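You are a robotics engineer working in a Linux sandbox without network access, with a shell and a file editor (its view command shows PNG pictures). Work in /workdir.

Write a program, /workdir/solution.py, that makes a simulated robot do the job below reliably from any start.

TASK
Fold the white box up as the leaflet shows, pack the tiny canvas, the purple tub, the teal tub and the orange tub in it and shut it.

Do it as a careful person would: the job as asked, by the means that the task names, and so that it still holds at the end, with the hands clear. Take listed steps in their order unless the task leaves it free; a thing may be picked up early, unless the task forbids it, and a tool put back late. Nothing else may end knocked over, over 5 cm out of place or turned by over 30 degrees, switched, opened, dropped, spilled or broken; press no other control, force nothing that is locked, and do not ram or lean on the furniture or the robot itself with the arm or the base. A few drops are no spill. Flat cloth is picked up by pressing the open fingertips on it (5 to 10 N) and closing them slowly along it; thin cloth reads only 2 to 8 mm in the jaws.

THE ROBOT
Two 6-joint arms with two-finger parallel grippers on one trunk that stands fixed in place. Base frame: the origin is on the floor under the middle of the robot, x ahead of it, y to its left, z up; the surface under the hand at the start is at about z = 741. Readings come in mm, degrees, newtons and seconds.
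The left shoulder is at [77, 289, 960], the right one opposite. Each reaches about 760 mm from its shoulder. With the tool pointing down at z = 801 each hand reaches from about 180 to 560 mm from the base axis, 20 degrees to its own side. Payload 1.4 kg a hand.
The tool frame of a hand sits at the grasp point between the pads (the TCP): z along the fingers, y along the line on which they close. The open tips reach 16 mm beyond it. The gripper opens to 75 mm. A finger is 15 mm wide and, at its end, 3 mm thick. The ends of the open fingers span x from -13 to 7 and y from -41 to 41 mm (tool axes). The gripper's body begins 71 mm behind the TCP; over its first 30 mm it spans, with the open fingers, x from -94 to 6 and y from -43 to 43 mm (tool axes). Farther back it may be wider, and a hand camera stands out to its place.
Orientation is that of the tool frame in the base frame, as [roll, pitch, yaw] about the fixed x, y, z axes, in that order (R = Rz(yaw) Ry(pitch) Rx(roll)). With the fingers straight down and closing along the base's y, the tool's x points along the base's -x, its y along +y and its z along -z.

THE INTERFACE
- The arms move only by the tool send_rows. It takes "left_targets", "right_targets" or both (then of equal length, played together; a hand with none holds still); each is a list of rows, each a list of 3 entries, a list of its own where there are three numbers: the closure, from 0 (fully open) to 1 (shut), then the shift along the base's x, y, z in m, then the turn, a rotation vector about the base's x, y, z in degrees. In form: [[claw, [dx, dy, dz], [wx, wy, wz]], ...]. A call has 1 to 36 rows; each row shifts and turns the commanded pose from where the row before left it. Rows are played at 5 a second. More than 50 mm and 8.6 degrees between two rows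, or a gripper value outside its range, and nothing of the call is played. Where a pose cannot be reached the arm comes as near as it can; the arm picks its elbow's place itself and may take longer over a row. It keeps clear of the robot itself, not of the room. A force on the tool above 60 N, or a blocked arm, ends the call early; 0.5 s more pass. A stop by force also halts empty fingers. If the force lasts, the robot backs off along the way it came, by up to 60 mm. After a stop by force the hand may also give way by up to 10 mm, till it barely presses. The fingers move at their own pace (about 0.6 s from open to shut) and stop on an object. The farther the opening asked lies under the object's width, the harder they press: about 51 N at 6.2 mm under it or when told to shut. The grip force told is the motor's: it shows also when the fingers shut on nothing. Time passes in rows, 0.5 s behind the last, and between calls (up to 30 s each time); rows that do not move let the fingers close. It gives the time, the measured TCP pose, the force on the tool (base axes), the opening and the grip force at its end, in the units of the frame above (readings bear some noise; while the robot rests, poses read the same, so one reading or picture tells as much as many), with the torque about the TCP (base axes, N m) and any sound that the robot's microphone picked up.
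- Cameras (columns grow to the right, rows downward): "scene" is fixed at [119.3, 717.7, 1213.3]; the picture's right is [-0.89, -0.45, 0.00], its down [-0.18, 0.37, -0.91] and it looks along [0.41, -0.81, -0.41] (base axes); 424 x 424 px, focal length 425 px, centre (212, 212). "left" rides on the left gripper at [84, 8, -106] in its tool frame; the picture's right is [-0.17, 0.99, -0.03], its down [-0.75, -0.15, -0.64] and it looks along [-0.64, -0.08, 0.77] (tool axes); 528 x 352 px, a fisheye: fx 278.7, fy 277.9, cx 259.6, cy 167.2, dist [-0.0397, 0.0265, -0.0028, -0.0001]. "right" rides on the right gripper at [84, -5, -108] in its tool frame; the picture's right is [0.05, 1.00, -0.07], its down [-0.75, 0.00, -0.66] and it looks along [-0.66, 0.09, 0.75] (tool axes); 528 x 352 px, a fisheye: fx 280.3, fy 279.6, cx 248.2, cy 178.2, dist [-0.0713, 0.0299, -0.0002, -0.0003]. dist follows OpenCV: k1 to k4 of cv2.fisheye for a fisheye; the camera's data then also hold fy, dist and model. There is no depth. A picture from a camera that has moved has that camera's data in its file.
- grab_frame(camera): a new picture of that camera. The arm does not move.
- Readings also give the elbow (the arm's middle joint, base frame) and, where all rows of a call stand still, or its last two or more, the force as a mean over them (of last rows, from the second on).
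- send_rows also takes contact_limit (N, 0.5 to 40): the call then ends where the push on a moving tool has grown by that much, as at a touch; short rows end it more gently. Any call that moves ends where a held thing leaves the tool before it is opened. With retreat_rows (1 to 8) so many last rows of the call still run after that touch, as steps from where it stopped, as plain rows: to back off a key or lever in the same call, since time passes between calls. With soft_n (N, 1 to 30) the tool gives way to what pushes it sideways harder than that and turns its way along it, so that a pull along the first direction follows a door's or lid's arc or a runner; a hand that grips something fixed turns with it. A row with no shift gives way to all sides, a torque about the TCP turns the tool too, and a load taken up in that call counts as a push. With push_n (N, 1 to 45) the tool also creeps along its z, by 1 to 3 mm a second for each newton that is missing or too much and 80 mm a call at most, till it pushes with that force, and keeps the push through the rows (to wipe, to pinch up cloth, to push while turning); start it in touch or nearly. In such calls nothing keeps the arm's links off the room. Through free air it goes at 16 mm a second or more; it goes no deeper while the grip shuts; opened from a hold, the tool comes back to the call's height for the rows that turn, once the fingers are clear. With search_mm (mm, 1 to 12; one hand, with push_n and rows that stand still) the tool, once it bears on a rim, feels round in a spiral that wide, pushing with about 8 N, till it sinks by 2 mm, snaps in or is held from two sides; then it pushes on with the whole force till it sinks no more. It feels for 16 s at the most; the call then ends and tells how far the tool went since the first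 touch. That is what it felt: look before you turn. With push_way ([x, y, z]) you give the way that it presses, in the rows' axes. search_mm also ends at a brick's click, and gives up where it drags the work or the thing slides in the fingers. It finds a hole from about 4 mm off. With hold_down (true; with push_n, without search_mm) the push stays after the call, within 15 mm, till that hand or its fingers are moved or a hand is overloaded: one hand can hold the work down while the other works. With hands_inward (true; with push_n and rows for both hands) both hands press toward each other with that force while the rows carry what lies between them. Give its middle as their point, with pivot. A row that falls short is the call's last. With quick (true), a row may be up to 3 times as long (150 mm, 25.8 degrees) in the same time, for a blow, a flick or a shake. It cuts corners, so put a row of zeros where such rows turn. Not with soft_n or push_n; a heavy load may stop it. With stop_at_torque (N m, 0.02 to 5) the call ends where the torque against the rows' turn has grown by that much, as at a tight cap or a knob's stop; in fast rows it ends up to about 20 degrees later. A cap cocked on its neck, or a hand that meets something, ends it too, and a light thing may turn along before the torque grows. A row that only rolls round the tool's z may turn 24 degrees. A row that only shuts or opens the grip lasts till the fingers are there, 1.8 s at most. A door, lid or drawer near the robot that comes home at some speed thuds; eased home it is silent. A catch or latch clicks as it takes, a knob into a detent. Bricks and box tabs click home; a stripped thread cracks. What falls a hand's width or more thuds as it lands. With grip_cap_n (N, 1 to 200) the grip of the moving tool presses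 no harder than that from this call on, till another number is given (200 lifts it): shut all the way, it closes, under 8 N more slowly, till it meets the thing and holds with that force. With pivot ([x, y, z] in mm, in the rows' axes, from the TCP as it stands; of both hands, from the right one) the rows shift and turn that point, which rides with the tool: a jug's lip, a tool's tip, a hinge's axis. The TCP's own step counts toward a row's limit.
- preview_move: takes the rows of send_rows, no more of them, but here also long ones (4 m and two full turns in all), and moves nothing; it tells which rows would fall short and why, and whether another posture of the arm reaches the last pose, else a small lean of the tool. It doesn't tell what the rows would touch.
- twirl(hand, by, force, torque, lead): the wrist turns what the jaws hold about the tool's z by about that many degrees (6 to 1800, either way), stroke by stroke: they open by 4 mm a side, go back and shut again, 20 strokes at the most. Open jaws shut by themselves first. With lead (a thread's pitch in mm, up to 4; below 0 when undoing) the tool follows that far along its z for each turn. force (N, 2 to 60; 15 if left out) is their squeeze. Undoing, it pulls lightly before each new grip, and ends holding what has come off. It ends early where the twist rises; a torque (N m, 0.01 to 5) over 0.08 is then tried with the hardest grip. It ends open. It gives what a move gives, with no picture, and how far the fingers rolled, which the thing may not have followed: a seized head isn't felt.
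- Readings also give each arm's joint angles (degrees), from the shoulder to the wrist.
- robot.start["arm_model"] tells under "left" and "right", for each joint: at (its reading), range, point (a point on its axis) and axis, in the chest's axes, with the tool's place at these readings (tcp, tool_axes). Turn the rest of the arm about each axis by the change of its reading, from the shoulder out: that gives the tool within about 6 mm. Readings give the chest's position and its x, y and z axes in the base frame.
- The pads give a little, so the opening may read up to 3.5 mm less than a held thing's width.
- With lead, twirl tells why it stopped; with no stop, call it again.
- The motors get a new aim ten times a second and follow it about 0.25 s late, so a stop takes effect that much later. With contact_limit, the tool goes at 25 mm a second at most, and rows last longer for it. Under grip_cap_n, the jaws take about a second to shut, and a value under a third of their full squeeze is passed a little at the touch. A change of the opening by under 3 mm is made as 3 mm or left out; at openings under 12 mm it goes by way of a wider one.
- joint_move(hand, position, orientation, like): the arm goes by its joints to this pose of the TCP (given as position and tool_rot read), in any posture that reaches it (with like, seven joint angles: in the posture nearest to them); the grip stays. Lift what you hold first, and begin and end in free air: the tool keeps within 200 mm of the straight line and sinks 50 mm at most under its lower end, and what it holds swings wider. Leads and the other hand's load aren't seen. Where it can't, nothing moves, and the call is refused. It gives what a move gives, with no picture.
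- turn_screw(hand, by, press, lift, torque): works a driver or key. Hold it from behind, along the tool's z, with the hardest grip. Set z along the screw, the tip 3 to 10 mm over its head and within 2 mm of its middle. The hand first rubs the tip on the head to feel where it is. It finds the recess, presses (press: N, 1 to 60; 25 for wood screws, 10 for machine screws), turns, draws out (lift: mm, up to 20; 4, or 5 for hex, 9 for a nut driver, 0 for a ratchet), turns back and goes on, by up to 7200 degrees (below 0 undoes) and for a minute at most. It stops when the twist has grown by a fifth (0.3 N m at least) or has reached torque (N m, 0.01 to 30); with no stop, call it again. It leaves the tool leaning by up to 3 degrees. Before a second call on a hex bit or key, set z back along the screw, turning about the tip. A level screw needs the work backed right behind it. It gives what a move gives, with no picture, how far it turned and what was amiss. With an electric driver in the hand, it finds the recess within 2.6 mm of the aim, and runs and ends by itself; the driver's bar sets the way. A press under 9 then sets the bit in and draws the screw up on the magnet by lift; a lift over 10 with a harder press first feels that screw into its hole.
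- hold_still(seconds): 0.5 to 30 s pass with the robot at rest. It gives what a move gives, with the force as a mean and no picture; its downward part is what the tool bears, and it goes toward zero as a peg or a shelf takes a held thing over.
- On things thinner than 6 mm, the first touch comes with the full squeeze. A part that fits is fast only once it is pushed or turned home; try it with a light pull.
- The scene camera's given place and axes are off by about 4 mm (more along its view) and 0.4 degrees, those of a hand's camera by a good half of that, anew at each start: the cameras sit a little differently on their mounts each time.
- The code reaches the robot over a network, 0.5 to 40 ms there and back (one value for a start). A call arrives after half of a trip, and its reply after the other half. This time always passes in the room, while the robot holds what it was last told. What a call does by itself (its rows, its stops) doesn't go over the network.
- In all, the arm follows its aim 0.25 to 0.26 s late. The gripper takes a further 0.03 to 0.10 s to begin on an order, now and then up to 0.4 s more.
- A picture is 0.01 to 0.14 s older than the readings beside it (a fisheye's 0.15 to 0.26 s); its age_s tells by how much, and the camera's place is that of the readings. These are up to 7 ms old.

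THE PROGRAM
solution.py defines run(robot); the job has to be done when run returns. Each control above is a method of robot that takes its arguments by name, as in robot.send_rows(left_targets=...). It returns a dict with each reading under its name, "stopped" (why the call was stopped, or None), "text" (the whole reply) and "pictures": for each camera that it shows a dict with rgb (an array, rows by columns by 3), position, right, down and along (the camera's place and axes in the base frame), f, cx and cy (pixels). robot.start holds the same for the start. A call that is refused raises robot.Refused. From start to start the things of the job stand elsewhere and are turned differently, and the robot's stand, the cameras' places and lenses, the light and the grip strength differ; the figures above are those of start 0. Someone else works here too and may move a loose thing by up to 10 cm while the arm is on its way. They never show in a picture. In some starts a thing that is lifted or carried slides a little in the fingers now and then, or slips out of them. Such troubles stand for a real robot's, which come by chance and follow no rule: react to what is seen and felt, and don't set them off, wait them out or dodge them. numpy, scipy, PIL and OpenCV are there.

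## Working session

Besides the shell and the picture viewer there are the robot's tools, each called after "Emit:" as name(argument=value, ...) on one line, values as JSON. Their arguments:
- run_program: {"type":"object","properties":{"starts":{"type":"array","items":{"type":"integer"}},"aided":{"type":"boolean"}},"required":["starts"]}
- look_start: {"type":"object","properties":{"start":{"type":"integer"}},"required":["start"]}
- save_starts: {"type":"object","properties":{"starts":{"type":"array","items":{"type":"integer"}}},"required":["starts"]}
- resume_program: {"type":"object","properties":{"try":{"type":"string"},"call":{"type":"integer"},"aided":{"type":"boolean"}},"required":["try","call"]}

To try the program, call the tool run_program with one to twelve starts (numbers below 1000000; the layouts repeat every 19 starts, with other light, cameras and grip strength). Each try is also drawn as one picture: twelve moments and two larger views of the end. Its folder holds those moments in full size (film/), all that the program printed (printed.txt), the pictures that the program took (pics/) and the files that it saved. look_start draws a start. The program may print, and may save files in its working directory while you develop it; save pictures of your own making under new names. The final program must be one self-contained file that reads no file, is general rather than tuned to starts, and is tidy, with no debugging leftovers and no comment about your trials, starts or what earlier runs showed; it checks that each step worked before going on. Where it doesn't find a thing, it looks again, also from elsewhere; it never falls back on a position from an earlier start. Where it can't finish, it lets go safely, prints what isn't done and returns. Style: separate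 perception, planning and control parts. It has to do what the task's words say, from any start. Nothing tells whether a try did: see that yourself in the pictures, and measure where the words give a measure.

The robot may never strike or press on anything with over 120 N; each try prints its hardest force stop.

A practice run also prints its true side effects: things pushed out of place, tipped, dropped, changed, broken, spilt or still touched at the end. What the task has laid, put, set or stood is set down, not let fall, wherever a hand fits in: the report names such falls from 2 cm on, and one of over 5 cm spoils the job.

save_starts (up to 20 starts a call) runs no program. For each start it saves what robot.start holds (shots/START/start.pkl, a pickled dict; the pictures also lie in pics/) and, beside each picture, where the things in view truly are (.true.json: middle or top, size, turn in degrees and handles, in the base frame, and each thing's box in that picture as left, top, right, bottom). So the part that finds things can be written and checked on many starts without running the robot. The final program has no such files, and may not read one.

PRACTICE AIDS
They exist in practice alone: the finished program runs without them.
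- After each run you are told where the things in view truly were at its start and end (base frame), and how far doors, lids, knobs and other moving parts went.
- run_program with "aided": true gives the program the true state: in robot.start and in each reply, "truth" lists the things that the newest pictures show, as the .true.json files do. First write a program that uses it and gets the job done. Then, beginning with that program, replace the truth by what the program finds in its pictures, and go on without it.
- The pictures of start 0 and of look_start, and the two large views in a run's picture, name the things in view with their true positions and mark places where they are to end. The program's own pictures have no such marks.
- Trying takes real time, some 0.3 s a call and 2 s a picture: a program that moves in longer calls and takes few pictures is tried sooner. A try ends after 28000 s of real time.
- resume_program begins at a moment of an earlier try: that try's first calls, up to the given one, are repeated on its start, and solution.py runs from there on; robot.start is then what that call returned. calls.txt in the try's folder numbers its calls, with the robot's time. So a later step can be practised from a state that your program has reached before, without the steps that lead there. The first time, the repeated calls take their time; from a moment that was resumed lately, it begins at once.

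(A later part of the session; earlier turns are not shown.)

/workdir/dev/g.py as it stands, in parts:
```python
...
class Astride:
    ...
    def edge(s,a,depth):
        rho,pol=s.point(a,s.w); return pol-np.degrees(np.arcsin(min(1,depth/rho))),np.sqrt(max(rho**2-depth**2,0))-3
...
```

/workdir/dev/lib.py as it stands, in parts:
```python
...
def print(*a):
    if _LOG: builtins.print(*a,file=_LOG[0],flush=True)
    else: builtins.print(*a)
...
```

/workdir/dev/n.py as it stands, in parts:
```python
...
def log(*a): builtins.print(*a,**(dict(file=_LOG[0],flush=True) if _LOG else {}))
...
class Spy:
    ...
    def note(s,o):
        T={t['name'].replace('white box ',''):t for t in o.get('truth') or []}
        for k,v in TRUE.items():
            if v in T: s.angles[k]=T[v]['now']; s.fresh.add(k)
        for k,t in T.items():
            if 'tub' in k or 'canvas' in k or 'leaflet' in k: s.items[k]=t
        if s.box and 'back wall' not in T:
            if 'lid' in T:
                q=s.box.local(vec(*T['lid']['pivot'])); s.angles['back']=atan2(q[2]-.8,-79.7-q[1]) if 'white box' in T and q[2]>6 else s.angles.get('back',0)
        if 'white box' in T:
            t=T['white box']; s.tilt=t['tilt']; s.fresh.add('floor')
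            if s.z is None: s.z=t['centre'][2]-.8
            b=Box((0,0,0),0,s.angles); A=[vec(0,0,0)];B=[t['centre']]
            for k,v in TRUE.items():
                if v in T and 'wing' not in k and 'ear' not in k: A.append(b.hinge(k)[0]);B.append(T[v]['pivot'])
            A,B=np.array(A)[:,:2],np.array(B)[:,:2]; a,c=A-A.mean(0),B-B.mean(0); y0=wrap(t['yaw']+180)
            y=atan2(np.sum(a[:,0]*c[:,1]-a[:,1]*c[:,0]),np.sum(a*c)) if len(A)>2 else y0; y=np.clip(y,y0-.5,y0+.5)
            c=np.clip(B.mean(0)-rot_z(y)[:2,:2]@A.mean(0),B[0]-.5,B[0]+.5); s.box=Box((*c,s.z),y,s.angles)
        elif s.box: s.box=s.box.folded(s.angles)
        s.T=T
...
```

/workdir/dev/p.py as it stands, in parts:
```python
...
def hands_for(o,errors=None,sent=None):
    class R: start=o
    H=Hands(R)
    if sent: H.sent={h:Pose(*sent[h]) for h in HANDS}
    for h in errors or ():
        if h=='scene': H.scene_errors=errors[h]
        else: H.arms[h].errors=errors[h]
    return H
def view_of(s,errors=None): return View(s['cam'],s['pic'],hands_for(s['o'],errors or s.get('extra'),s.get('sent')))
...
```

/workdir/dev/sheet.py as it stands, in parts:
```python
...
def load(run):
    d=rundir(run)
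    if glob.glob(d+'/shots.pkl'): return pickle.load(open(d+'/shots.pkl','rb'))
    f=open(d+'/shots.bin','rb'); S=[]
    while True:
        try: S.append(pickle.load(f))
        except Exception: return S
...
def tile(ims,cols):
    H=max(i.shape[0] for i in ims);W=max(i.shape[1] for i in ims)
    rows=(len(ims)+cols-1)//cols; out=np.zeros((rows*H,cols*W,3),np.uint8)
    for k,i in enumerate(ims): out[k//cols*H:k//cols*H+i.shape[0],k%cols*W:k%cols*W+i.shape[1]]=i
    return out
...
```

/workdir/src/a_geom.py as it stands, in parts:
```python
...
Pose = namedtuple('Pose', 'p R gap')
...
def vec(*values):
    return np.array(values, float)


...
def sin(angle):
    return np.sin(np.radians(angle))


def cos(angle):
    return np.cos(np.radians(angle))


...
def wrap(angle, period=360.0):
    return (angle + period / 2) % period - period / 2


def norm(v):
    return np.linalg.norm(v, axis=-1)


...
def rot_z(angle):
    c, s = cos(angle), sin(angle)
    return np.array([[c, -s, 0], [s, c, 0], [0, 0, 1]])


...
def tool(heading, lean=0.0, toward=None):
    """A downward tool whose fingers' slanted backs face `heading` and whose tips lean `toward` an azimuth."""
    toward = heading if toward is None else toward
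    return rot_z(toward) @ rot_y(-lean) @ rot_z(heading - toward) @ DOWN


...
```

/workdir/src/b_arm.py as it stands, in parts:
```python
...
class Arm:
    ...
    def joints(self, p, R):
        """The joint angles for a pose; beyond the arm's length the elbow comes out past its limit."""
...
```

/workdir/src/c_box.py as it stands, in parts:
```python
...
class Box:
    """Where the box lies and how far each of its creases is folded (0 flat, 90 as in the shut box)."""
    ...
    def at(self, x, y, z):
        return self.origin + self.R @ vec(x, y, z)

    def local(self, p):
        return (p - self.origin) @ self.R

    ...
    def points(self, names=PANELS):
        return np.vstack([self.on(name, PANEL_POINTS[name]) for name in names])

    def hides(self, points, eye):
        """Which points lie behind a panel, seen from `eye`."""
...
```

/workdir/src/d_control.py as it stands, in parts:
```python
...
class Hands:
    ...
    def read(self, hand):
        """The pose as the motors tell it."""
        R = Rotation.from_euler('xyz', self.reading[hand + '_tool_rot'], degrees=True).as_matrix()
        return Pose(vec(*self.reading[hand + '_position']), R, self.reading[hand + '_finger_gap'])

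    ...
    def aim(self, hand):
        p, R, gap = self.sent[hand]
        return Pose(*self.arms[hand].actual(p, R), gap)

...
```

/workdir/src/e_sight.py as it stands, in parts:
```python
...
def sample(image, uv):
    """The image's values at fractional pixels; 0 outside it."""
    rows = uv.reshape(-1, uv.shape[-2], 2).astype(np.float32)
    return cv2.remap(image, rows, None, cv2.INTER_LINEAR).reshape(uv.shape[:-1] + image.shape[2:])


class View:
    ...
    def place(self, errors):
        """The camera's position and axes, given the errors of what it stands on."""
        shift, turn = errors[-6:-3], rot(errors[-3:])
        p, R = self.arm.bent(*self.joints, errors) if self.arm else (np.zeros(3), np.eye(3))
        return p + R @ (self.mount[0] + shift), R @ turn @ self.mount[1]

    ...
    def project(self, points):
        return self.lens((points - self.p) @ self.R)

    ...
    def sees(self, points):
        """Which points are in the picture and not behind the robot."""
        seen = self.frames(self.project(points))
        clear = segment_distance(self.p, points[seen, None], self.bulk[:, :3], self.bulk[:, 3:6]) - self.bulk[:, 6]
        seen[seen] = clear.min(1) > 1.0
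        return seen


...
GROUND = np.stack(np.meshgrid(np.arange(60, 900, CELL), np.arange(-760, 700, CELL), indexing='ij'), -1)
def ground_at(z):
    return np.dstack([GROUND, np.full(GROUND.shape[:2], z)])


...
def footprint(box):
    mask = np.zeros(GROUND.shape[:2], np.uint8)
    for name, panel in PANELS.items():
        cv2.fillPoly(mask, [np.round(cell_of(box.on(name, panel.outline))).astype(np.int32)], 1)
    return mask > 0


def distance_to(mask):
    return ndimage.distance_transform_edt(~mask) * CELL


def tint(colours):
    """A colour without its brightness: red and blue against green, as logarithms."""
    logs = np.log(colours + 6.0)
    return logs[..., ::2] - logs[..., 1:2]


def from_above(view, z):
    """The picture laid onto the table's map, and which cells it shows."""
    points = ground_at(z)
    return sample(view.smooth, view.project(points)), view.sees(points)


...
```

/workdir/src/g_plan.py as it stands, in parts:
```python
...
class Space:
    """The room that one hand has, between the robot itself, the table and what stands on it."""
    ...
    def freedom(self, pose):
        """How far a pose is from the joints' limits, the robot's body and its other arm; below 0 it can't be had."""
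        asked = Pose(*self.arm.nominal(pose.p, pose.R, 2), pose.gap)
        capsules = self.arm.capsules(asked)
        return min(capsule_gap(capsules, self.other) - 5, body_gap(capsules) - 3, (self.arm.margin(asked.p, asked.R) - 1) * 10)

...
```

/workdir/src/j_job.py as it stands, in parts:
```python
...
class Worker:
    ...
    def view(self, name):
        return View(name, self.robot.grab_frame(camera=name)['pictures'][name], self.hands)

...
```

View /workdir/v/s.png

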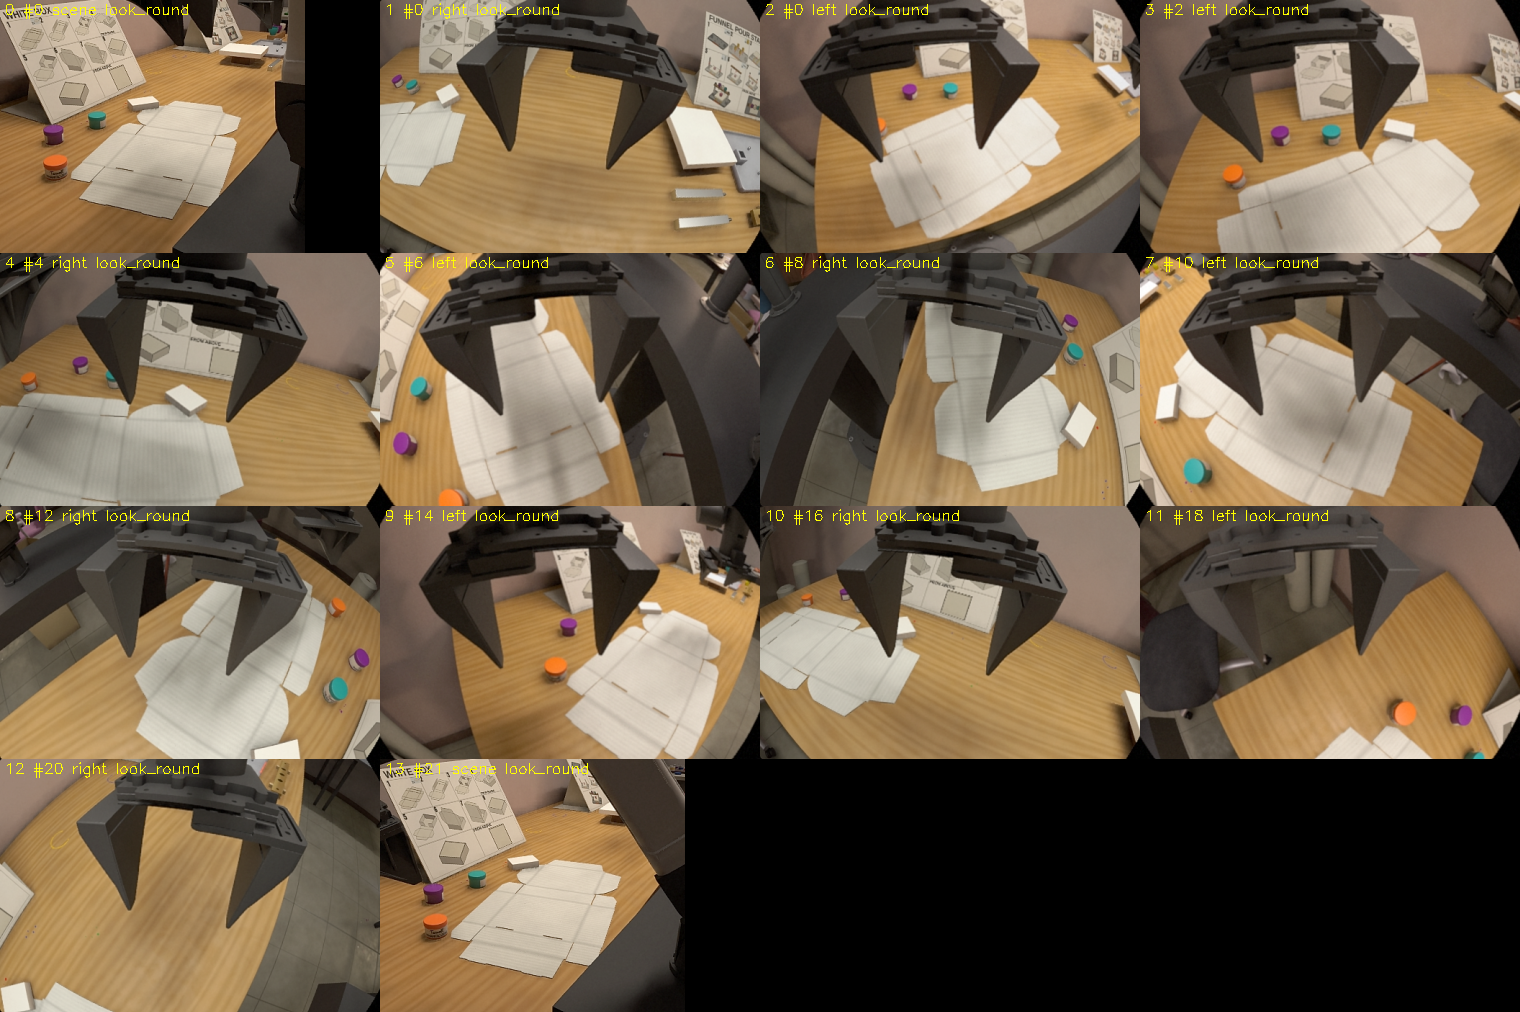

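```bash
cd /workdir/dev && cat >> p.py <<'E'
ALL=(0,1,2,4,5,7,9,10,13,15,16,17)
def surveyed(st):
    D=pickle.load(open(f'/tmp/sv{st}.pkl','rb')); b=Box(*D['box']); tb=Box(*D['true'][:2]); V=[view_of(s,D['E']) for s in D['S']]
    return V,b,D['T'],lambda p:b.at(*tb.local(vec(*p)))
E
cat > m2.py <<'E'
from p import *
ims=[]
for st in ALL:
    V,b,T,g=surveyed(st); z=b.origin[2]; fp=footprint(b); d=distance_to(fp); ring=(d>8)&(d<40); inner=distance_to(~fp)>8
    M=[from_above(v,z) for v in V]; ref={}
    for c in ('left','right','scene'):
        ref[c]=[np.median(np.vstack([m[s&k] for v,(m,s) in zip(V,M) if v.name==c]),0) for k in (ring,inner)]
    print(st,*[f'{c} wood {tint(r[0])*10} {r[0][1]:.0f} card {tint(r[1])*10} {r[1][1]:.0f}' for c,r in ref.items()])
    if st==0: print({k:v for k,v in T.items() if 'box' not in k})
    st_=np.array([np.where(s[...,None],m/ref[v.name][1]*200,np.nan) for v,(m,s) in zip(V,M)])
    med=np.nan_to_num(np.nanmedian(st_,0)).clip(0,255).astype(np.uint8)
    im=med[::-1,::-1,::-1].copy(); cv2.putText(im,str(st),(3,14),0,.5,(0,255,255)); ims.append(im)
cv2.imwrite('/workdir/v/s.png',cv2.resize(tile(ims,3),None,fx=1.4,fy=1.4))
E
python3 m2.py 2>&1 | grep -v -i warn | cut -c1-1500
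```

```text
  med=np.nan_to_num(np.nanmedian(st_,0)).clip(0,255).astype(np.uint8)
0 left wood [ 2.3 -4.8] 114 card [ 0.6 -0.3] 172 right wood [ 2.6 -6.3] 115 card [ 0.2 -0.8] 194 scene wood [ 2.6 -6.1] 104 card [ 0.4 -1.1] 168
{'tiny canvas': {'name': 'tiny canvas', 'centre': [610.0, 36.0, 750.0], 'size': [76.0, 54.0, 18.0], 'yaw': 74.0, 'tilt': 0, 'foot_top_z': [741.0, 759.0]}, 'purple tub': {'name': 'purple tub', 'centre': [638.0, -117.0, 756.0], 'size': [43.0, 43.0, 29.0], 'yaw': -65.0, 'tilt': 0, 'foot_top_z': [741.0, 770.0]}, 'teal tub': {'name': 'teal tub', 'centre': [730.0, 181.0, 756.0], 'size': [43.0, 43.0, 29.0], 'yaw': -159.0, 'tilt': 0, 'foot_top_z': [741.0, 770.0]}, 'orange tub': {'name': 'orange tub', 'centre': [679.0, -1.0, 756.0], 'size': [43.0, 43.0, 29.0], 'yaw': 34.0, 'tilt': 0, 'foot_top_z': [741.0, 770.0]}}
1 left wood [ 2.2 -4.9] 99 card [ 0.3 -0.8] 178 right wood [ 1.9 -5.9] 97 card [-0.2 -1.4] 161 scene wood [ 2.4 -6.9] 83 card [-0.2 -1.9] 172
2 left wood [ 2.6 -3.7] 125 card [0.2 0. ] 175 right wood [ 2.6 -4.1] 140 card [ 0.4 -0.5] 190 scene wood [ 2.3 -4.4] 107 card [-0.2 -0.8] 180
4 left wood [ 3.2 -2.2] 101 card [ 0.1 -0.7] 168 right wood [ 4.1 -1.6] 92 card [ 0.5 -0.4] 161 scene wood [ 3.6 -1. ] 103 card [ 0.6 -0.1] 166
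5 left wood [ 3.3 -6.3] 124 card [ 0.7 -1. ] 191 right wood [ 2.9 -5.7] 110 card [ 0.3 -0.9] 174 scene wood [ 3.7 -6.3] 106 card [ 0.8 -1.3] 190
7 left wood [ 2.9 -1.9] 128 card [ 0.4 -1. ] 196 right wood [ 4.3 -1.4] 108 card [ 1.8 -0.3] 165 scene wood [ 2.6 -1.3] 109 card [-0.1 -0.3] 179
9 left wood [ 2.6 -1.8] 169 card [ 0.7 -1.4] 218 right wood [ 2.4 -2. ] 146 card [ 0.4 -1.3] 205 scene wood [ 2.8 -1.6] 128 card [ 1.2 -0.8] 171
10 left wood [ 2.1 -4.2] 118 card [0.4 0.4] 144 right wood [ 1.7 -5. ] 135 card [-0.1  0. ] 171 scene wood [ 3.1 -6.1] 105 card [ 0.7 -0.1] 153
13 left wood [ 1.6 -3.2] 155 card [-0.2 -0.6] 247 right wood [ 1.6 -4. ] 120 card [-0.6 -1.1] 216 scene wood [ 2.5 -3.4] 119 card [ 0.4 -0.8] 228
15 left wood [ 1.8 -2.8] 157 card [ 0.1 -0.9] 236 right wood [ 2.2 -4. ] 129 card [ 0.2 -1.6] 201 scene wood [ 2.4 -2.5] 107 card [ 0.4 -0.8] 183
16 left wood [ 2.8 -4.4] 88 card [ 0.8 -0.3] 146 right wood [ 1.9 -6. ] 124 card [ 0.1 -1.3] 190 scene wood [ 1.8 -6.8] 111 card [-0.3 -1.6] 190
17 left wood [ 2.3 -5.5] 105 card [ 1.1 -1. ] 144 right wood [ 2.4 -5.9] 121 card [ 0.9 -0.9] 173 scene wood [ 2.5 -5.1] 116 card [ 1.  -0.8] 186
```

View /workdir/v/s.png

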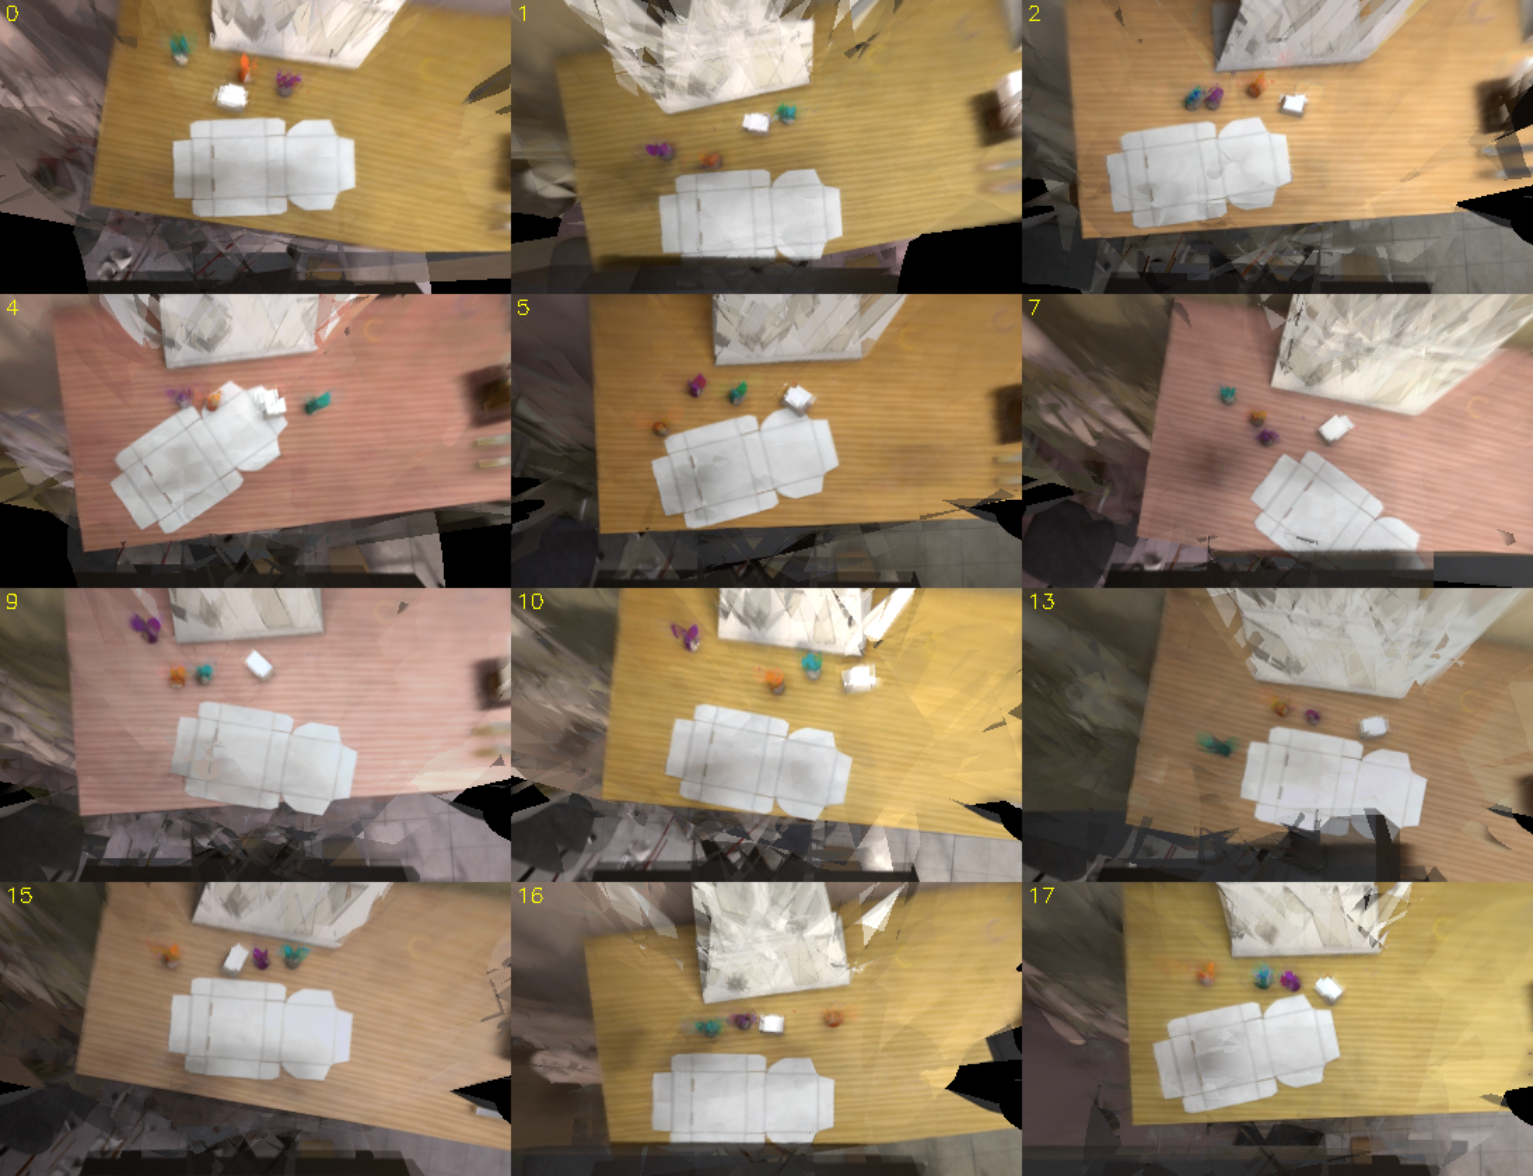

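```bash
cd /workdir/dev && cat > m3.py <<'E'
from p import *
a=cv2.imread('/workdir/start0/pics/000_scene.png'); print(a.shape)
V,b,T,g=surveyed(16); c=V[0].rgb[:230,:280,::-1]
print([ (k,v) for k,v in T.items() if k in('white box',) or 'leaf' in k])
cv2.imwrite('/workdir/v/s.png',tile([cv2.resize(a,(760,760),interpolation=cv2.INTER_CUBIC),cv2.resize(c,None,fx=2.9,fy=2.9,interpolation=cv2.INTER_CUBIC)],2))
for st in ALL:
    V,b,T,g=surveyed(st); z=b.origin[2]; fp=footprint(b); d=distance_to(fp); ring=(d>8)&(d<40); inner=distance_to(~fp)>8
    M=[from_above(v,z) for v in V]; out=[]
    for c in ('left','right'):
        ref=[np.median(np.vstack([m[s&k] for v,(m,s) in zip(V,M) if v.name==c]),0) for k in (ring,inner)]
        o=f'{st} {c[0]} wood {np.round((tint(ref[0])-tint(ref[1]))*10)}{ref[0].max()/ref[1].max():.1f}'
        for n in ('purple tub','teal tub','orange tub','tiny canvas'):
            if n not in T: continue
            p=g([*T[n]['centre'][:2],T[n]['foot_top_z'][1]])[None]; cs=np.array([sample(v.smooth,v.project(p))[0] for v in V if v.name==c and v.sees(p)[0]])
            if len(cs): m=np.median(cs,0); o+=f" {n[:4]} {np.round((tint(m)-tint(ref[1]))*10)}{m.max()/ref[1].max():.1f}"
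        if c=='left' or st%3==0: print(o.replace('. ',' ').replace('.]',']').replace('  ',' '))
E
python3 m3.py
```

```text
(424, 424, 3)
[('white box', {'name': 'white box', 'centre': [272.0, 103.0, 744.0], 'size': [172.0, 159.0, 2.0], 'yaw': 180.0, 'tilt': 0, 'foot_top_z': [743.0, 745.0], 'box': [339, 8, 480, 153]}), ('leaflet', {'name': 'leaflet', 'centre': [674.0, -49.0, 876.0], 'size': [420.0, 193.0, 265.0], 'yaw': -82.0, 'tilt': 0, 'foot_top_z': [743.0, 1009.0]})]
0 l wood [ 2 -5]0.8 purp [7 8]0.7 teal [-10  0]0.7 oran [ 7 -8]1.3 tiny [-0 0]1.4
0 r wood [ 2 -5]0.8 purp [ 9 10]0.7 teal [-12 -0]0.6 oran [ 8 -9]1.2 tiny [ 0 -0]1.1
1 l wood [ 2 -4]0.7 purp [7 8]0.6 teal [-10  0]0.8 oran [ 6 -6]0.9 tiny [-0 0]1.2
2 l wood [ 2 -4]0.9 purp [ 9 11]0.7 teal [-14  1]0.7 oran [ 7 -12]1.2 tiny [-0 0]1.4
4 l wood [ 3 -1]0.8 purp [8 9]0.7 teal [-11  1]0.8 oran [ 6 -9]1.3 tiny [-0 1]1.4
5 l wood [ 3 -5]0.9 purp [11 12]0.6 teal [-14  1]0.8 oran [ 7 -13]1.2 tiny [-1 1]1.2
7 l wood [ 3 -1]0.8 purp [7 9]0.5 teal [-12 -0]0.6 oran [ 7 -9]1.1 tiny [-0 0]1.2
9 l wood [ 2 -0]0.9 purp [10 11]0.5 teal [-11  0]0.7 oran [ 6 -8]1.1 tiny [-1 1]1.1
9 r wood [ 2 -1]0.9 purp [5 5]0.4 teal [-9 1]0.6 oran [ 6 -9]1.1 tiny [-0 1]1.2
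10 l wood [ 2 -5]1.0 purp [ 9 10]0.7 teal [-10  0]1.0 oran [ 6 -8]1.4 tiny [-0 0]1.5
13 l wood [ 2 -3]0.7 purp [7 7]0.6 teal [-7 0]0.5 oran [ 3 -5]0.9 tiny [-0 0]1.0
15 l wood [ 2 -2]0.8 purp [8 9]0.6 teal [-9 1]0.7 oran [ 6 -9]1.0 tiny [-0 0]1.1
15 r wood [ 2 -2]0.8 purp [ 9 10]0.6 teal [-12  1]0.7 oran [ 7 -12]0.9 tiny [ 0 -0]1.1
16 l wood [ 2 -4]0.7 purp [7 8]0.6 teal [-9 0]0.6 oran [ 5 -7]1.3 tiny [-0 0]1.3
17 l wood [ 1 -4]0.8 purp [ 8 10]0.7 teal [-12  0]0.8 oran [ 7 -10]1.3 tiny [-1 0]1.3
```

View /workdir/v/s.png

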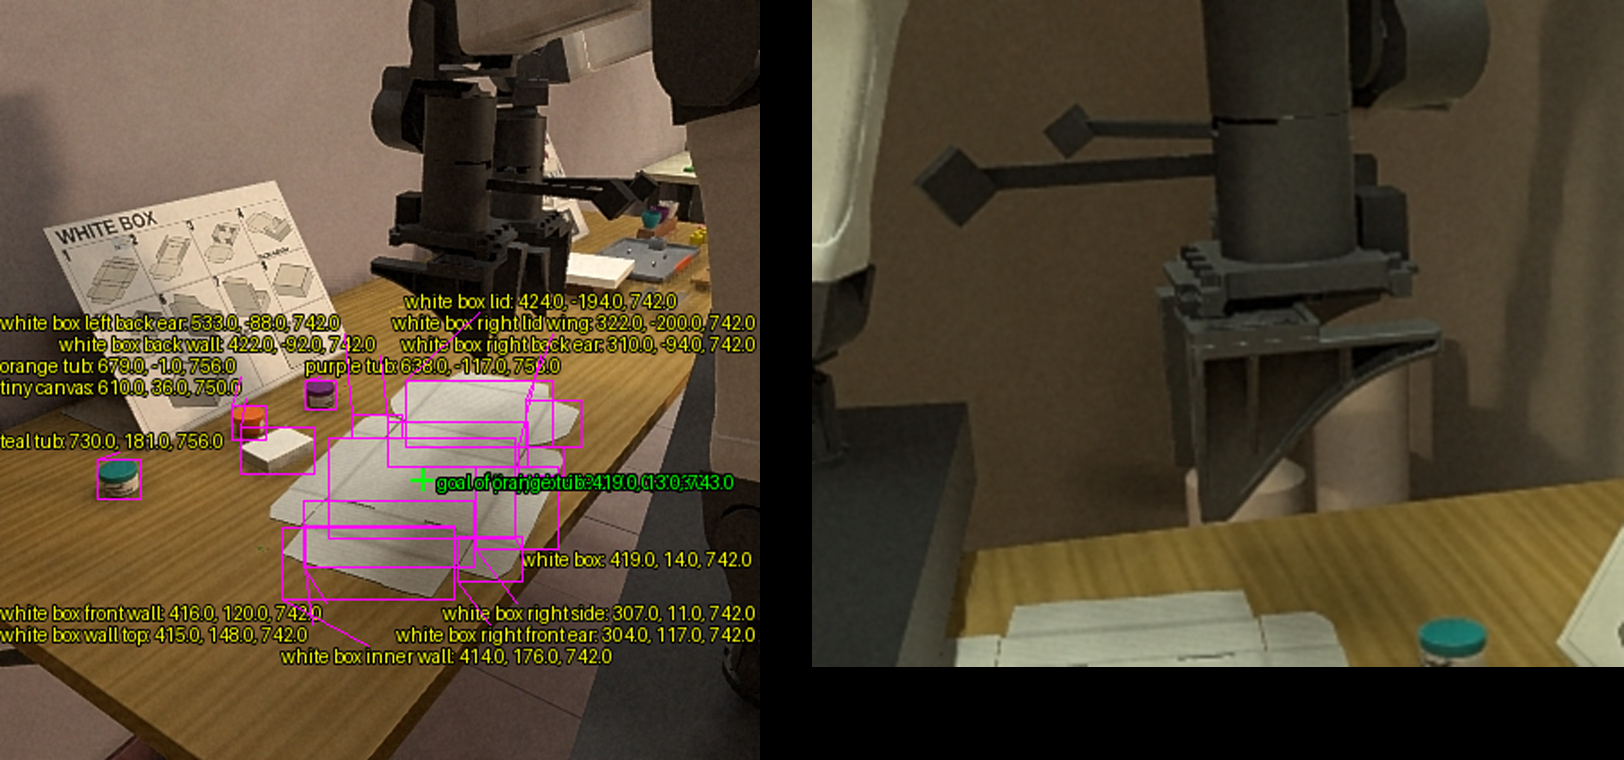

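```bash
cd /workdir && cat > src/f_things.py <<'E'


# ==================================================================== perception: table and things

CANVAS = 'tiny canvas'
LID_TINTS = {'purple tub': vec(0.8, 0.9), 'teal tub': vec(-1.1, 0.05), 'orange tub': vec(0.7, -1.0)}
THINGS = [CANVAS, *LID_TINTS]
SIZES = {CANVAS: vec(71, 50, 17), **dict.fromkeys(LID_TINTS, vec(43, 43, 30))}
Place = namedtuple('Place', 'p yaw')  # the middle of a thing's foot, and the azimuth of its length


def foot_outline(name, place):
    """Points round a thing's foot, for the largest of its kind."""
    ring = np.c_[cos(np.arange(0, 360, 15)), sin(np.arange(0, 360, 15)), np.zeros(24)]
    if name == CANVAS:
        ring /= abs(ring).max(1, keepdims=True)
    return place.p + ring * SIZES[name] * 0.54 @ rot_z(place.yaw).T


class Table:
    """The table's colour and extent, and what stands on it for good, from views of it with the flat blank."""

    def __init__(self, views, blank):
        self.level, under = blank.origin[2], footprint(blank)
        maps = [(view.name, *from_above(view, self.level)) for view in views]
        self.card, self.wood = ({camera: np.median(np.vstack([colours[seen & part] for name, colours, seen in maps if name == camera]), 0)
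                                 for camera in {view.name for view in views}}
                                for part in (distance_to(~under) > 8, abs(distance_to(under) - 24) < 16))
        votes = sum(seen * np.where(self.is_wood(name, colours), 1.0, -0.7) for name, colours, seen in maps)
        labels, _ = ndimage.label(ndimage.binary_opening((votes > 0.9) & (distance_to(under) > 6), iterations=2))
        bare = np.isin(labels, labels[(distance_to(under) < 16) & (labels > 0)])
        self.edges = ConvexHull(GROUND[bare]).equations
        labels, _ = ndimage.label(ndimage.binary_opening((votes < 0) & (self.inside(GROUND) > 0) & (distance_to(under) > 30), iterations=12))
        self.taken = labels > 0

    def is_wood(self, camera, colours):
        wood, card = self.wood[camera], self.card[camera]
        light = colours.sum(-1) / wood.sum()
        return (norm(tint(colours) - tint(wood)) < 0.45 * norm(tint(wood) - tint(card)) + 0.02) & (light > 0.35) & (light < 1.8)

    def inside(self, points):
        """How far points lie from the table's edge."""
        return -(points[..., :2] @ self.edges[:, :2].T + self.edges[:, 2]).max(-1)
E
cd dev; cat > m2.py <<'E'
from p import *
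ims=[]
for st in ALL:
    V,b,T,g=surveyed(st); t=time.time(); tb=Table(V,b); pickle.dump(tb.__dict__,open(f'/tmp/tb{st}.pkl','wb'))
    M=[from_above(v,tb.level) for v in V]; votes=sum(s*np.where(tb.is_wood(v.name,m),1,-.7) for v,(m,s) in zip(V,M))
    im=np.zeros(votes.shape+(3,),np.uint8); im[...,1]=np.clip(votes*40+60*(votes>.9),0,255); im[...,2]=np.clip(-votes*30,0,160); im[...,0]=tb.taken*255; im[abs(tb.inside(GROUND))<2.5]=255
    im=im[::-1,::-1].copy(); cv2.putText(im,str(st),(3,14),0,.5,(0,255,255)); ims.append(im)
cv2.imwrite('/workdir/v/s.png',cv2.resize(tile(ims,3),None,fx=1.2,fy=1.2))
E
time python3 m2.py
```

```text
real	0m50.117s
user	0m45.494s
sys	0m4.676s
```

View /workdir/v/s.png

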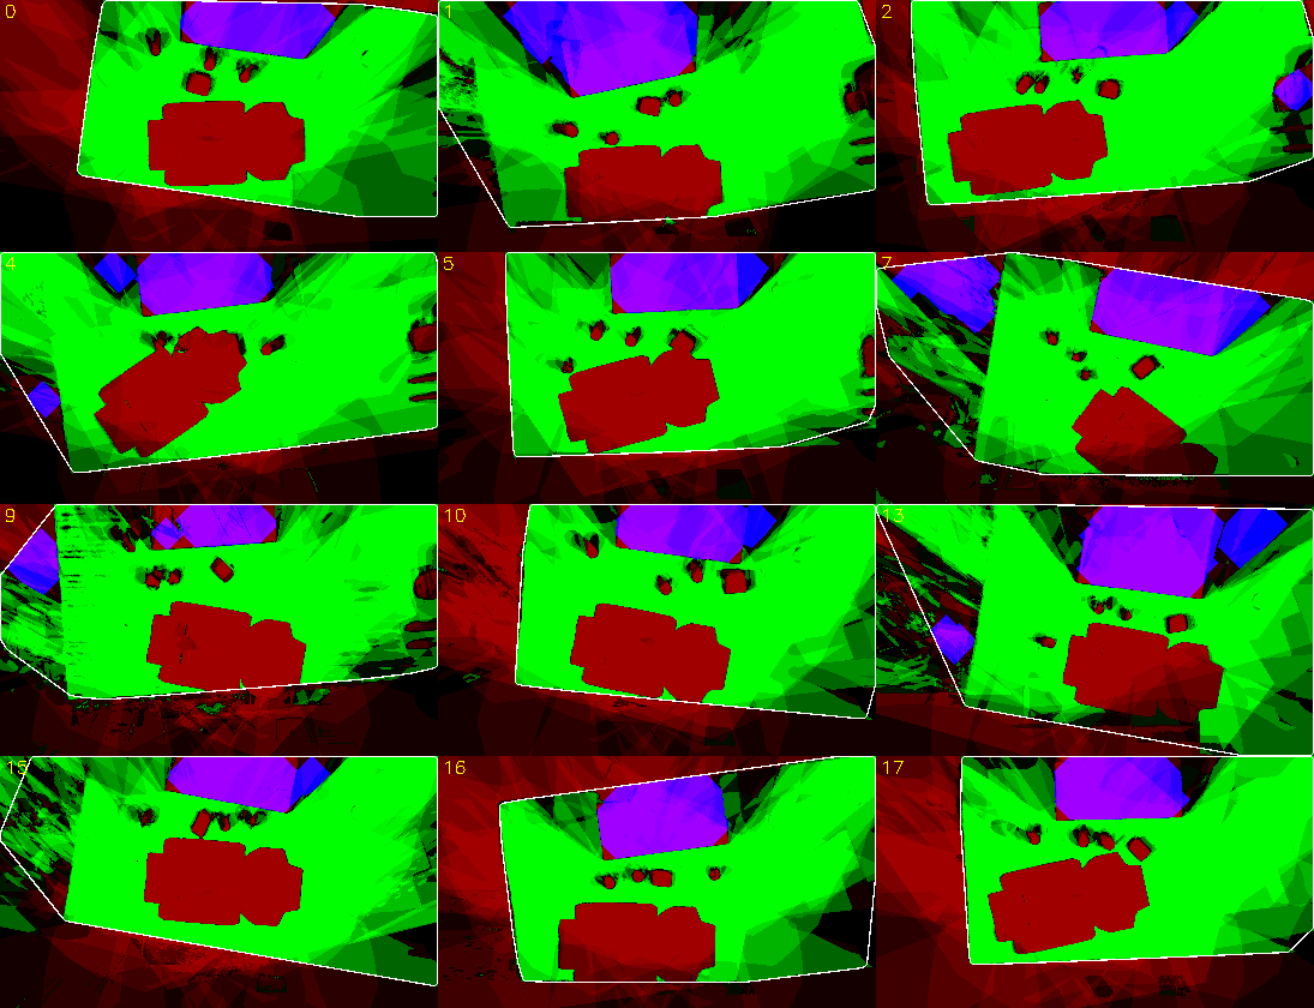

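```bash
cd /workdir && python3 - <<'E'
s=open('src/f_things.py').read()
a=s.index("        votes = sum("); b=s.index("    def is_wood")
s=s[:a]+'''        share = sum(seen & self.is_wood(name, colours) for name, colours, seen in maps) / (sum(seen for _, _, seen in maps) + 0.1)
        labels, _ = ndimage.label(ndimage.binary_opening((share > 0.72) & (distance_to(under) > 6), np.ones((5, 5))))
        self.edges = ConvexHull(GROUND[np.isin(labels, labels[(distance_to(under) < 16) & (labels > 0)])]).equations
        covered = (share < 0.3) & (self.inside(GROUND) > 0) & (distance_to(under) > 20)
        self.taken = ndimage.binary_dilation(ndimage.binary_opening(covered, np.ones((22, 30))), iterations=8, mask=covered)
        self.bare = ((share > 0.6) | (distance_to(under) < 14)) & (self.inside(GROUND) > 0)
        foot = ground_at(self.level)[self.taken & ~ndimage.binary_erosion(self.taken, border_value=1)][::3]
        self.walls = np.vstack([foot + vec(0.3, 0, 1) * height for height in range(0, 280, 25)])  # the leaflet leans back

'''+s[b:]+'''
    def likeness(self, name, camera, colours):
        """From 0 to 1, how much colours look like the top of a thing rather than like wood or card."""
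        tints, wood = tint(colours) - tint(self.card[camera]), tint(self.wood[camera]) - tint(self.card[camera])
        light = colours.max(-1) / self.card[camera].max()
        if name == CANVAS:
            return np.clip(1.3 - norm(tints) / norm(wood), 0, 1) * np.clip(light * 3 - 1.8, 0, 1)
        lid = LID_TINTS[name]
        part = np.minimum(*((tints - other) @ (lid - other) / norm(lid - other) ** 2 for other in (wood, 0 * wood)))
        return np.clip(part * 2.5 - 0.5, 0, 1) * np.clip(light * 5 - (3 if name == 'orange tub' else 1), 0, 1)


def find_thing(name, views, table, box, near=None, span=60):
    """Looks for a thing's top, near a point or all over the table. Gives its place, or None."""
    cell = 3.0 if near is None else 1.0
    low, high = (vec(150, -640), vec(850, 520)) if near is None else (near[:2] - span - 45, near[:2] + span + 45)
    plane = np.stack(np.meshgrid(*(np.arange(a, b, cell) for a, b in zip(low, high)), table.level + SIZES[name][2], indexing='ij'), -1)[:, :, 0]
    plane[..., 2] -= 3 * (name != CANVAS)
    likeness, slopes, weights = 0, 0, 1e-6
    for view in views:
        colours, coarse = sample(view.smooth, view.project(plane)), plane[1::3, 1::3]
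        seen = view.sees(coarse)
        seen[seen] = ~box.hides(coarse[seen], view.p)
        sharpness = (view.p[2] - table.level) / 300 * (300 / norm(plane - view.p)) ** 2
        weight = ndimage.minimum_filter(cv2.resize(seen.astype(np.uint8), plane.shape[1::-1]), 3) * sharpness
        slope = np.dstack(np.gradient(cv2.GaussianBlur(np.log(colours[..., 2] + 30), (0, 0), 1), cell))
        slopes = slopes + weight[..., None] * slope / (norm(slope)[..., None] + 0.015)
        likeness, weights = likeness + weight * table.likeness(name, view.name, colours), weights + weight
    likeness, slopes = likeness / (weights + 0.03), slopes / (weights[..., None] + 0.03)
    if name == CANVAS:
        score, index, yaw = best_rectangle(likeness, slopes, SIZES[name][:2] / cell, 2.5 * cell)
    else:
        match = cv2.GaussianBlur(likeness, (0, 0), 11 / cell) - cv2.GaussianBlur(likeness, (0, 0), 30 / cell)
        score, index, yaw = match.max() / 0.6, np.unravel_index(match.argmax(), match.shape), 0.0
    place = Place(vec(*plane[index][:2], table.level), yaw)
    find_thing.score = score
    if near is None:
        return find_thing(name, views, table, box, place.p, 12)
    return place if score > 0.05 else None


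def best_rectangle(likeness, slopes, size, step):
    """The score, cell and azimuth of the rectangle that is brighter than its surroundings along all four edges."""
    best, reach = (-1.0,), int(size[0] * 0.7)
    filled, slopes = cv2.blur(likeness, (int(size[1] * 0.7),) * 2), slopes.astype(np.float32)
    offsets = np.dstack(np.mgrid[-reach:reach + 1, -reach:reach + 1])
    for yaw, scale in product(np.arange(0, 180, step), (0.92, 0.97, 1.02, 1.07)):
        edges = []
        for k in range(4):
            out, along = rot_z(yaw + 90 * k)[:2, :2].T
            line = np.clip(1.2 - abs(offsets @ out - size[k % 2] * scale / 2), 0, 1) * (abs(offsets @ along) < size[1 - k % 2] * 0.42)
            edges.append(cv2.filter2D(slopes @ np.float32(-out), -1, line / line.sum(), borderType=cv2.BORDER_CONSTANT))
        match = filled * (np.mean(edges, 0) + 0.5 * np.min(edges, 0))
        best = max(best, (match.max(), np.unravel_index(match.argmax(), match.shape), yaw))
    return best


class World:
    """What is known of the table and the things on it."""

    def __init__(self):
        self.box, self.table, self.things = None, None, {}

    @property
    def level(self):
        return self.box.origin[2]

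    def obstacles(self, without=None):
        points = self.box.points()
        things = [foot_outline(name, place) + Z * SIZES[name][2] for name, place in self.things.items() if name != without]
        return np.vstack([points[points[:, 2] > self.level + 8][::2], *things, *([self.table.walls] if self.table else [])])
'''
open('src/f_things.py','w').write(s)
E
cd dev; cat > m4.py <<'E'
from p import *
from multiprocessing import Pool
cv2.setNumThreads(1)
def one(st):
    V,b,T,g=surveyed(st); t=time.time(); tb=Table(V,b); o=f'{st}:'
    for n in THINGS:
        P=find_thing(n,V,tb,b); tp=g(T[n]['centre']); o+=f" {n[:4]} {find_thing.score:.2f} {np.round(P.p-tp)[:2] if P else None}"+(f" {wrap(P.yaw-T[n]['yaw'],180):.0f}" if n==CANVAS and P else '')
        vs=sorted([v for v in V if v.sees(foot_outline(n,Place(tp,T[n]['yaw']))).all()],key=lambda v:norm(v.p-tp))[:1]; P=find_thing(n,vs,tb,b,tp); o+=f" | {find_thing.score:.2f} {np.round(P.p-tp)[:2] if P else None}"
    im=np.zeros(tb.bare.shape+(3,),np.uint8); im[...,1]=tb.bare*150; im[...,2]=tb.taken*255; im[abs(tb.inside(GROUND))<2.5]=255
    im=im[::-1,::-1].copy(); cv2.putText(im,str(st),(3,14),0,.5,(0,255,255)); print(o.replace('. ',' ').replace('.]',']').replace('[ ','[').replace('  ',' '),round(time.time()-t),flush=True); return im
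cv2.imwrite('/workdir/v/s.png',tile(Pool(2).map(one,ALL,1),4))
E
time OMP_NUM_THREADS=1 python3 m4.py
```

```text
0: tiny 1.25 [-1 -1] 1 | 1.19 [0 -1] purp 1.02 [-3 1] | 0.98 [-5 2] teal 0.98 [-5 -1] | 0.94 [-5 -1] oran 1.01 [-3 0] | 0.95 [-6 -2] 10
1: tiny 1.16 [-1 -0] -0 | 1.25 [1 0] purp 1.01 [-1 -1] | 1.01 [-2 0] teal 1.03 [-1 0] | 1.02 [0 -1] oran 0.70 [1 0] | 0.48 [-7 11] 10
4: tiny 1.08 [1 -0] 0 | 1.13 [1 0] purp 1.02 [-1 -0] | 0.99 [-3 0] teal 0.98 [-3 -0] | 0.99 [-5 -1] oran 0.97 [1 1] | 0.90 [3 1] 10
2: tiny 1.17 [-1 -1] -2 | 1.25 [0 -2] purp 1.01 [0 -0] | 0.99 [1 -1] teal 1.01 [-0 -0] | 0.99 [0 0] oran 0.96 [-0 -1] | 1.00 [2 0] 11
7: tiny 1.26 [-2 -0] 1 | 1.28 [-1 0] purp 0.94 [-1 -0] | 0.77 [1 -2] teal 0.97 [-4 -2] | 0.96 [-4 0] oran 0.93 [-1 -1] | 0.86 [3 0] 10
5: tiny 1.23 [2 -0] 1 | 1.22 [2 3] purp 0.99 [-1 -1] | 0.98 [-2 -2] teal 1.00 [1 -1] | 1.00 [1 0] oran 1.00 [4 -1] | 0.93 [6 -1] 11
9: tiny 0.73 [-2 -1] -1 | 0.73 [-1 -1] purp 0.63 [-9 0] | 0.94 [-5 3] teal 0.96 [-3 -1] | 0.98 [-1 1] oran 0.93 [-4 -1] | 0.98 [-5 -2] 11
10: tiny 1.15 [-2 -1] 0 | 1.19 [-3 -2] purp 0.88 [-4 -2] | 0.94 [-4 1] teal 0.98 [-2 -0] | 0.99 [-3 1] oran 1.02 [-0 -0] | 1.01 [1 -1] 11
15: tiny 1.21 [-1 -1] 0 | 1.20 [0 1] purp 0.99 [-2 -0] | 0.98 [-1 -2] teal 1.00 [-1 -0] | 0.97 [-4 0] oran 0.92 [-2 -1] | 0.98 [-3 -2] 11
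13: tiny 1.26 [-0 0] 0 | 1.29 [0 1] purp 0.99 [-0 0] | 0.98 [1 1] teal 0.67 [-2 -0] | 0.38 [1 0] oran 0.77 [-1 1] | 0.98 [0 1] 11
16: tiny 1.22 [-1 -0] -2 | 1.25 [0 0] purp 0.91 [-1 -1] | 0.73 [6 0] teal 0.98 [0 1] | 0.93 [1 5] oran 0.79 [2 -0] | 0.95 [1 3] 11
17: tiny 1.25 [-1 -1] 1 | 1.24 [-1 1] purp 0.96 [1 -0] | 1.00 [1 -1] teal 1.02 [-0 -0] | 1.00 [1 1] oran 1.02 [1 -1] | 1.00 [-1 -2] 11
real	1m5.574s
user	2m5.226s
sys	0m4.186s
```

View /workdir/v/s.png

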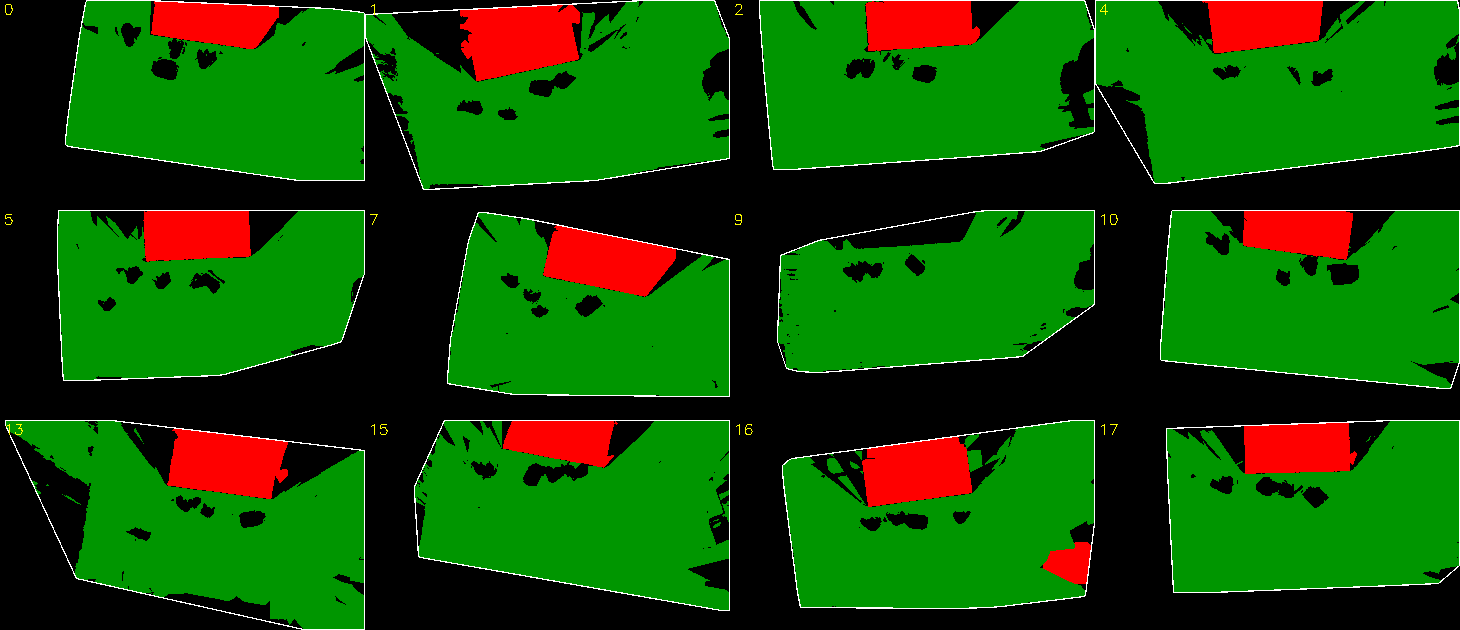

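```bash
cd /workdir && python3 - <<'E'
s=open('src/f_things.py').read()
s=s.replace("""        share = sum(seen & self.is_wood(name, colours) for name, colours, seen in maps) / (sum(seen for _, _, seen in maps) + 0.1)
""","""        count = sum(seen for _, _, seen in maps)
        share = sum(seen & self.is_wood(name, colours) for name, colours, seen in maps) / (count + 0.1)
""")
s=s.replace("(share < 0.3) & (self.inside(GROUND) > 0) &","(share < 0.3) & (count > 1) & (self.inside(GROUND - [150, 0]) > 30) &")
s=s.replace("plane[..., 2] -= 3 *","plane[..., 2] -= 5 *").replace("score > 0.05","score > 0.5")
open('src/f_things.py','w').write(s)
E
cd dev; cat > m5.py <<'E'
from p import *
for st,h in ((0,'left'),(1,'left'),(7,'right')):
    s=load(f'54:{st}')[-1]; H=hands_for(s['o'],s['extra'],s['sent']); z=s['box'][0][2]; S=Space(H,h,np.zeros((0,3)),z); arm=H.arms[h]
    goal=Pose(vec(400,400*arm.side,z+200),tool(70*arm.side,-15),75.)
    print(st,H.aim(h).p,S.freedom(H.aim(h)),S.freedom(goal),arm.joints(goal.p,goal.R))
# false positives
for st in (4,5,9,13):
    V,b,T,g=surveyed(st); tb=Table(V,b); o=[]
    for n in (CANVAS,'orange tub','purple tub'):
        sc=[]
        for x,y in product((300,470,640,800),(-300,-130,40,210,380)):
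            if abs(vec(x,y)-T[n]['centre'][:2]).max()>150:
                find_thing(n,V[3:5],tb,b,vec(x,y),45); sc.append(find_thing.score)
        o.append(round(max(sc),2))
    print(st,o,tb.taken.sum())
E
python3 m5.py
```

```text
0 [380.  330.  941.6] 187.83800628890384 -4.835413933703592 [-26.   35.4  71.   84.4  79.6  43. ]
1 [380.  330.  951.9] 193.46888876895525 -21.108855754998217 [-26.   35.4  69.1  86.5  79.6  43. ]
7 [ 380.  -330.   946.1] 187.619744958595 -32.381630621042916 [-26.   35.4  70.9  84.6  79.6  43. ]
4 [np.float64(0.43), np.float64(0.0), np.float64(0.0)] 5241
5 [np.float64(0.47), np.float64(0.08), np.float64(0.0)] 5153
9 [np.float64(0.55), np.float64(0.0), np.float64(0.0)] 1757
13 [np.float64(0.46), np.float64(0.0), np.float64(0.0)] 8197
```

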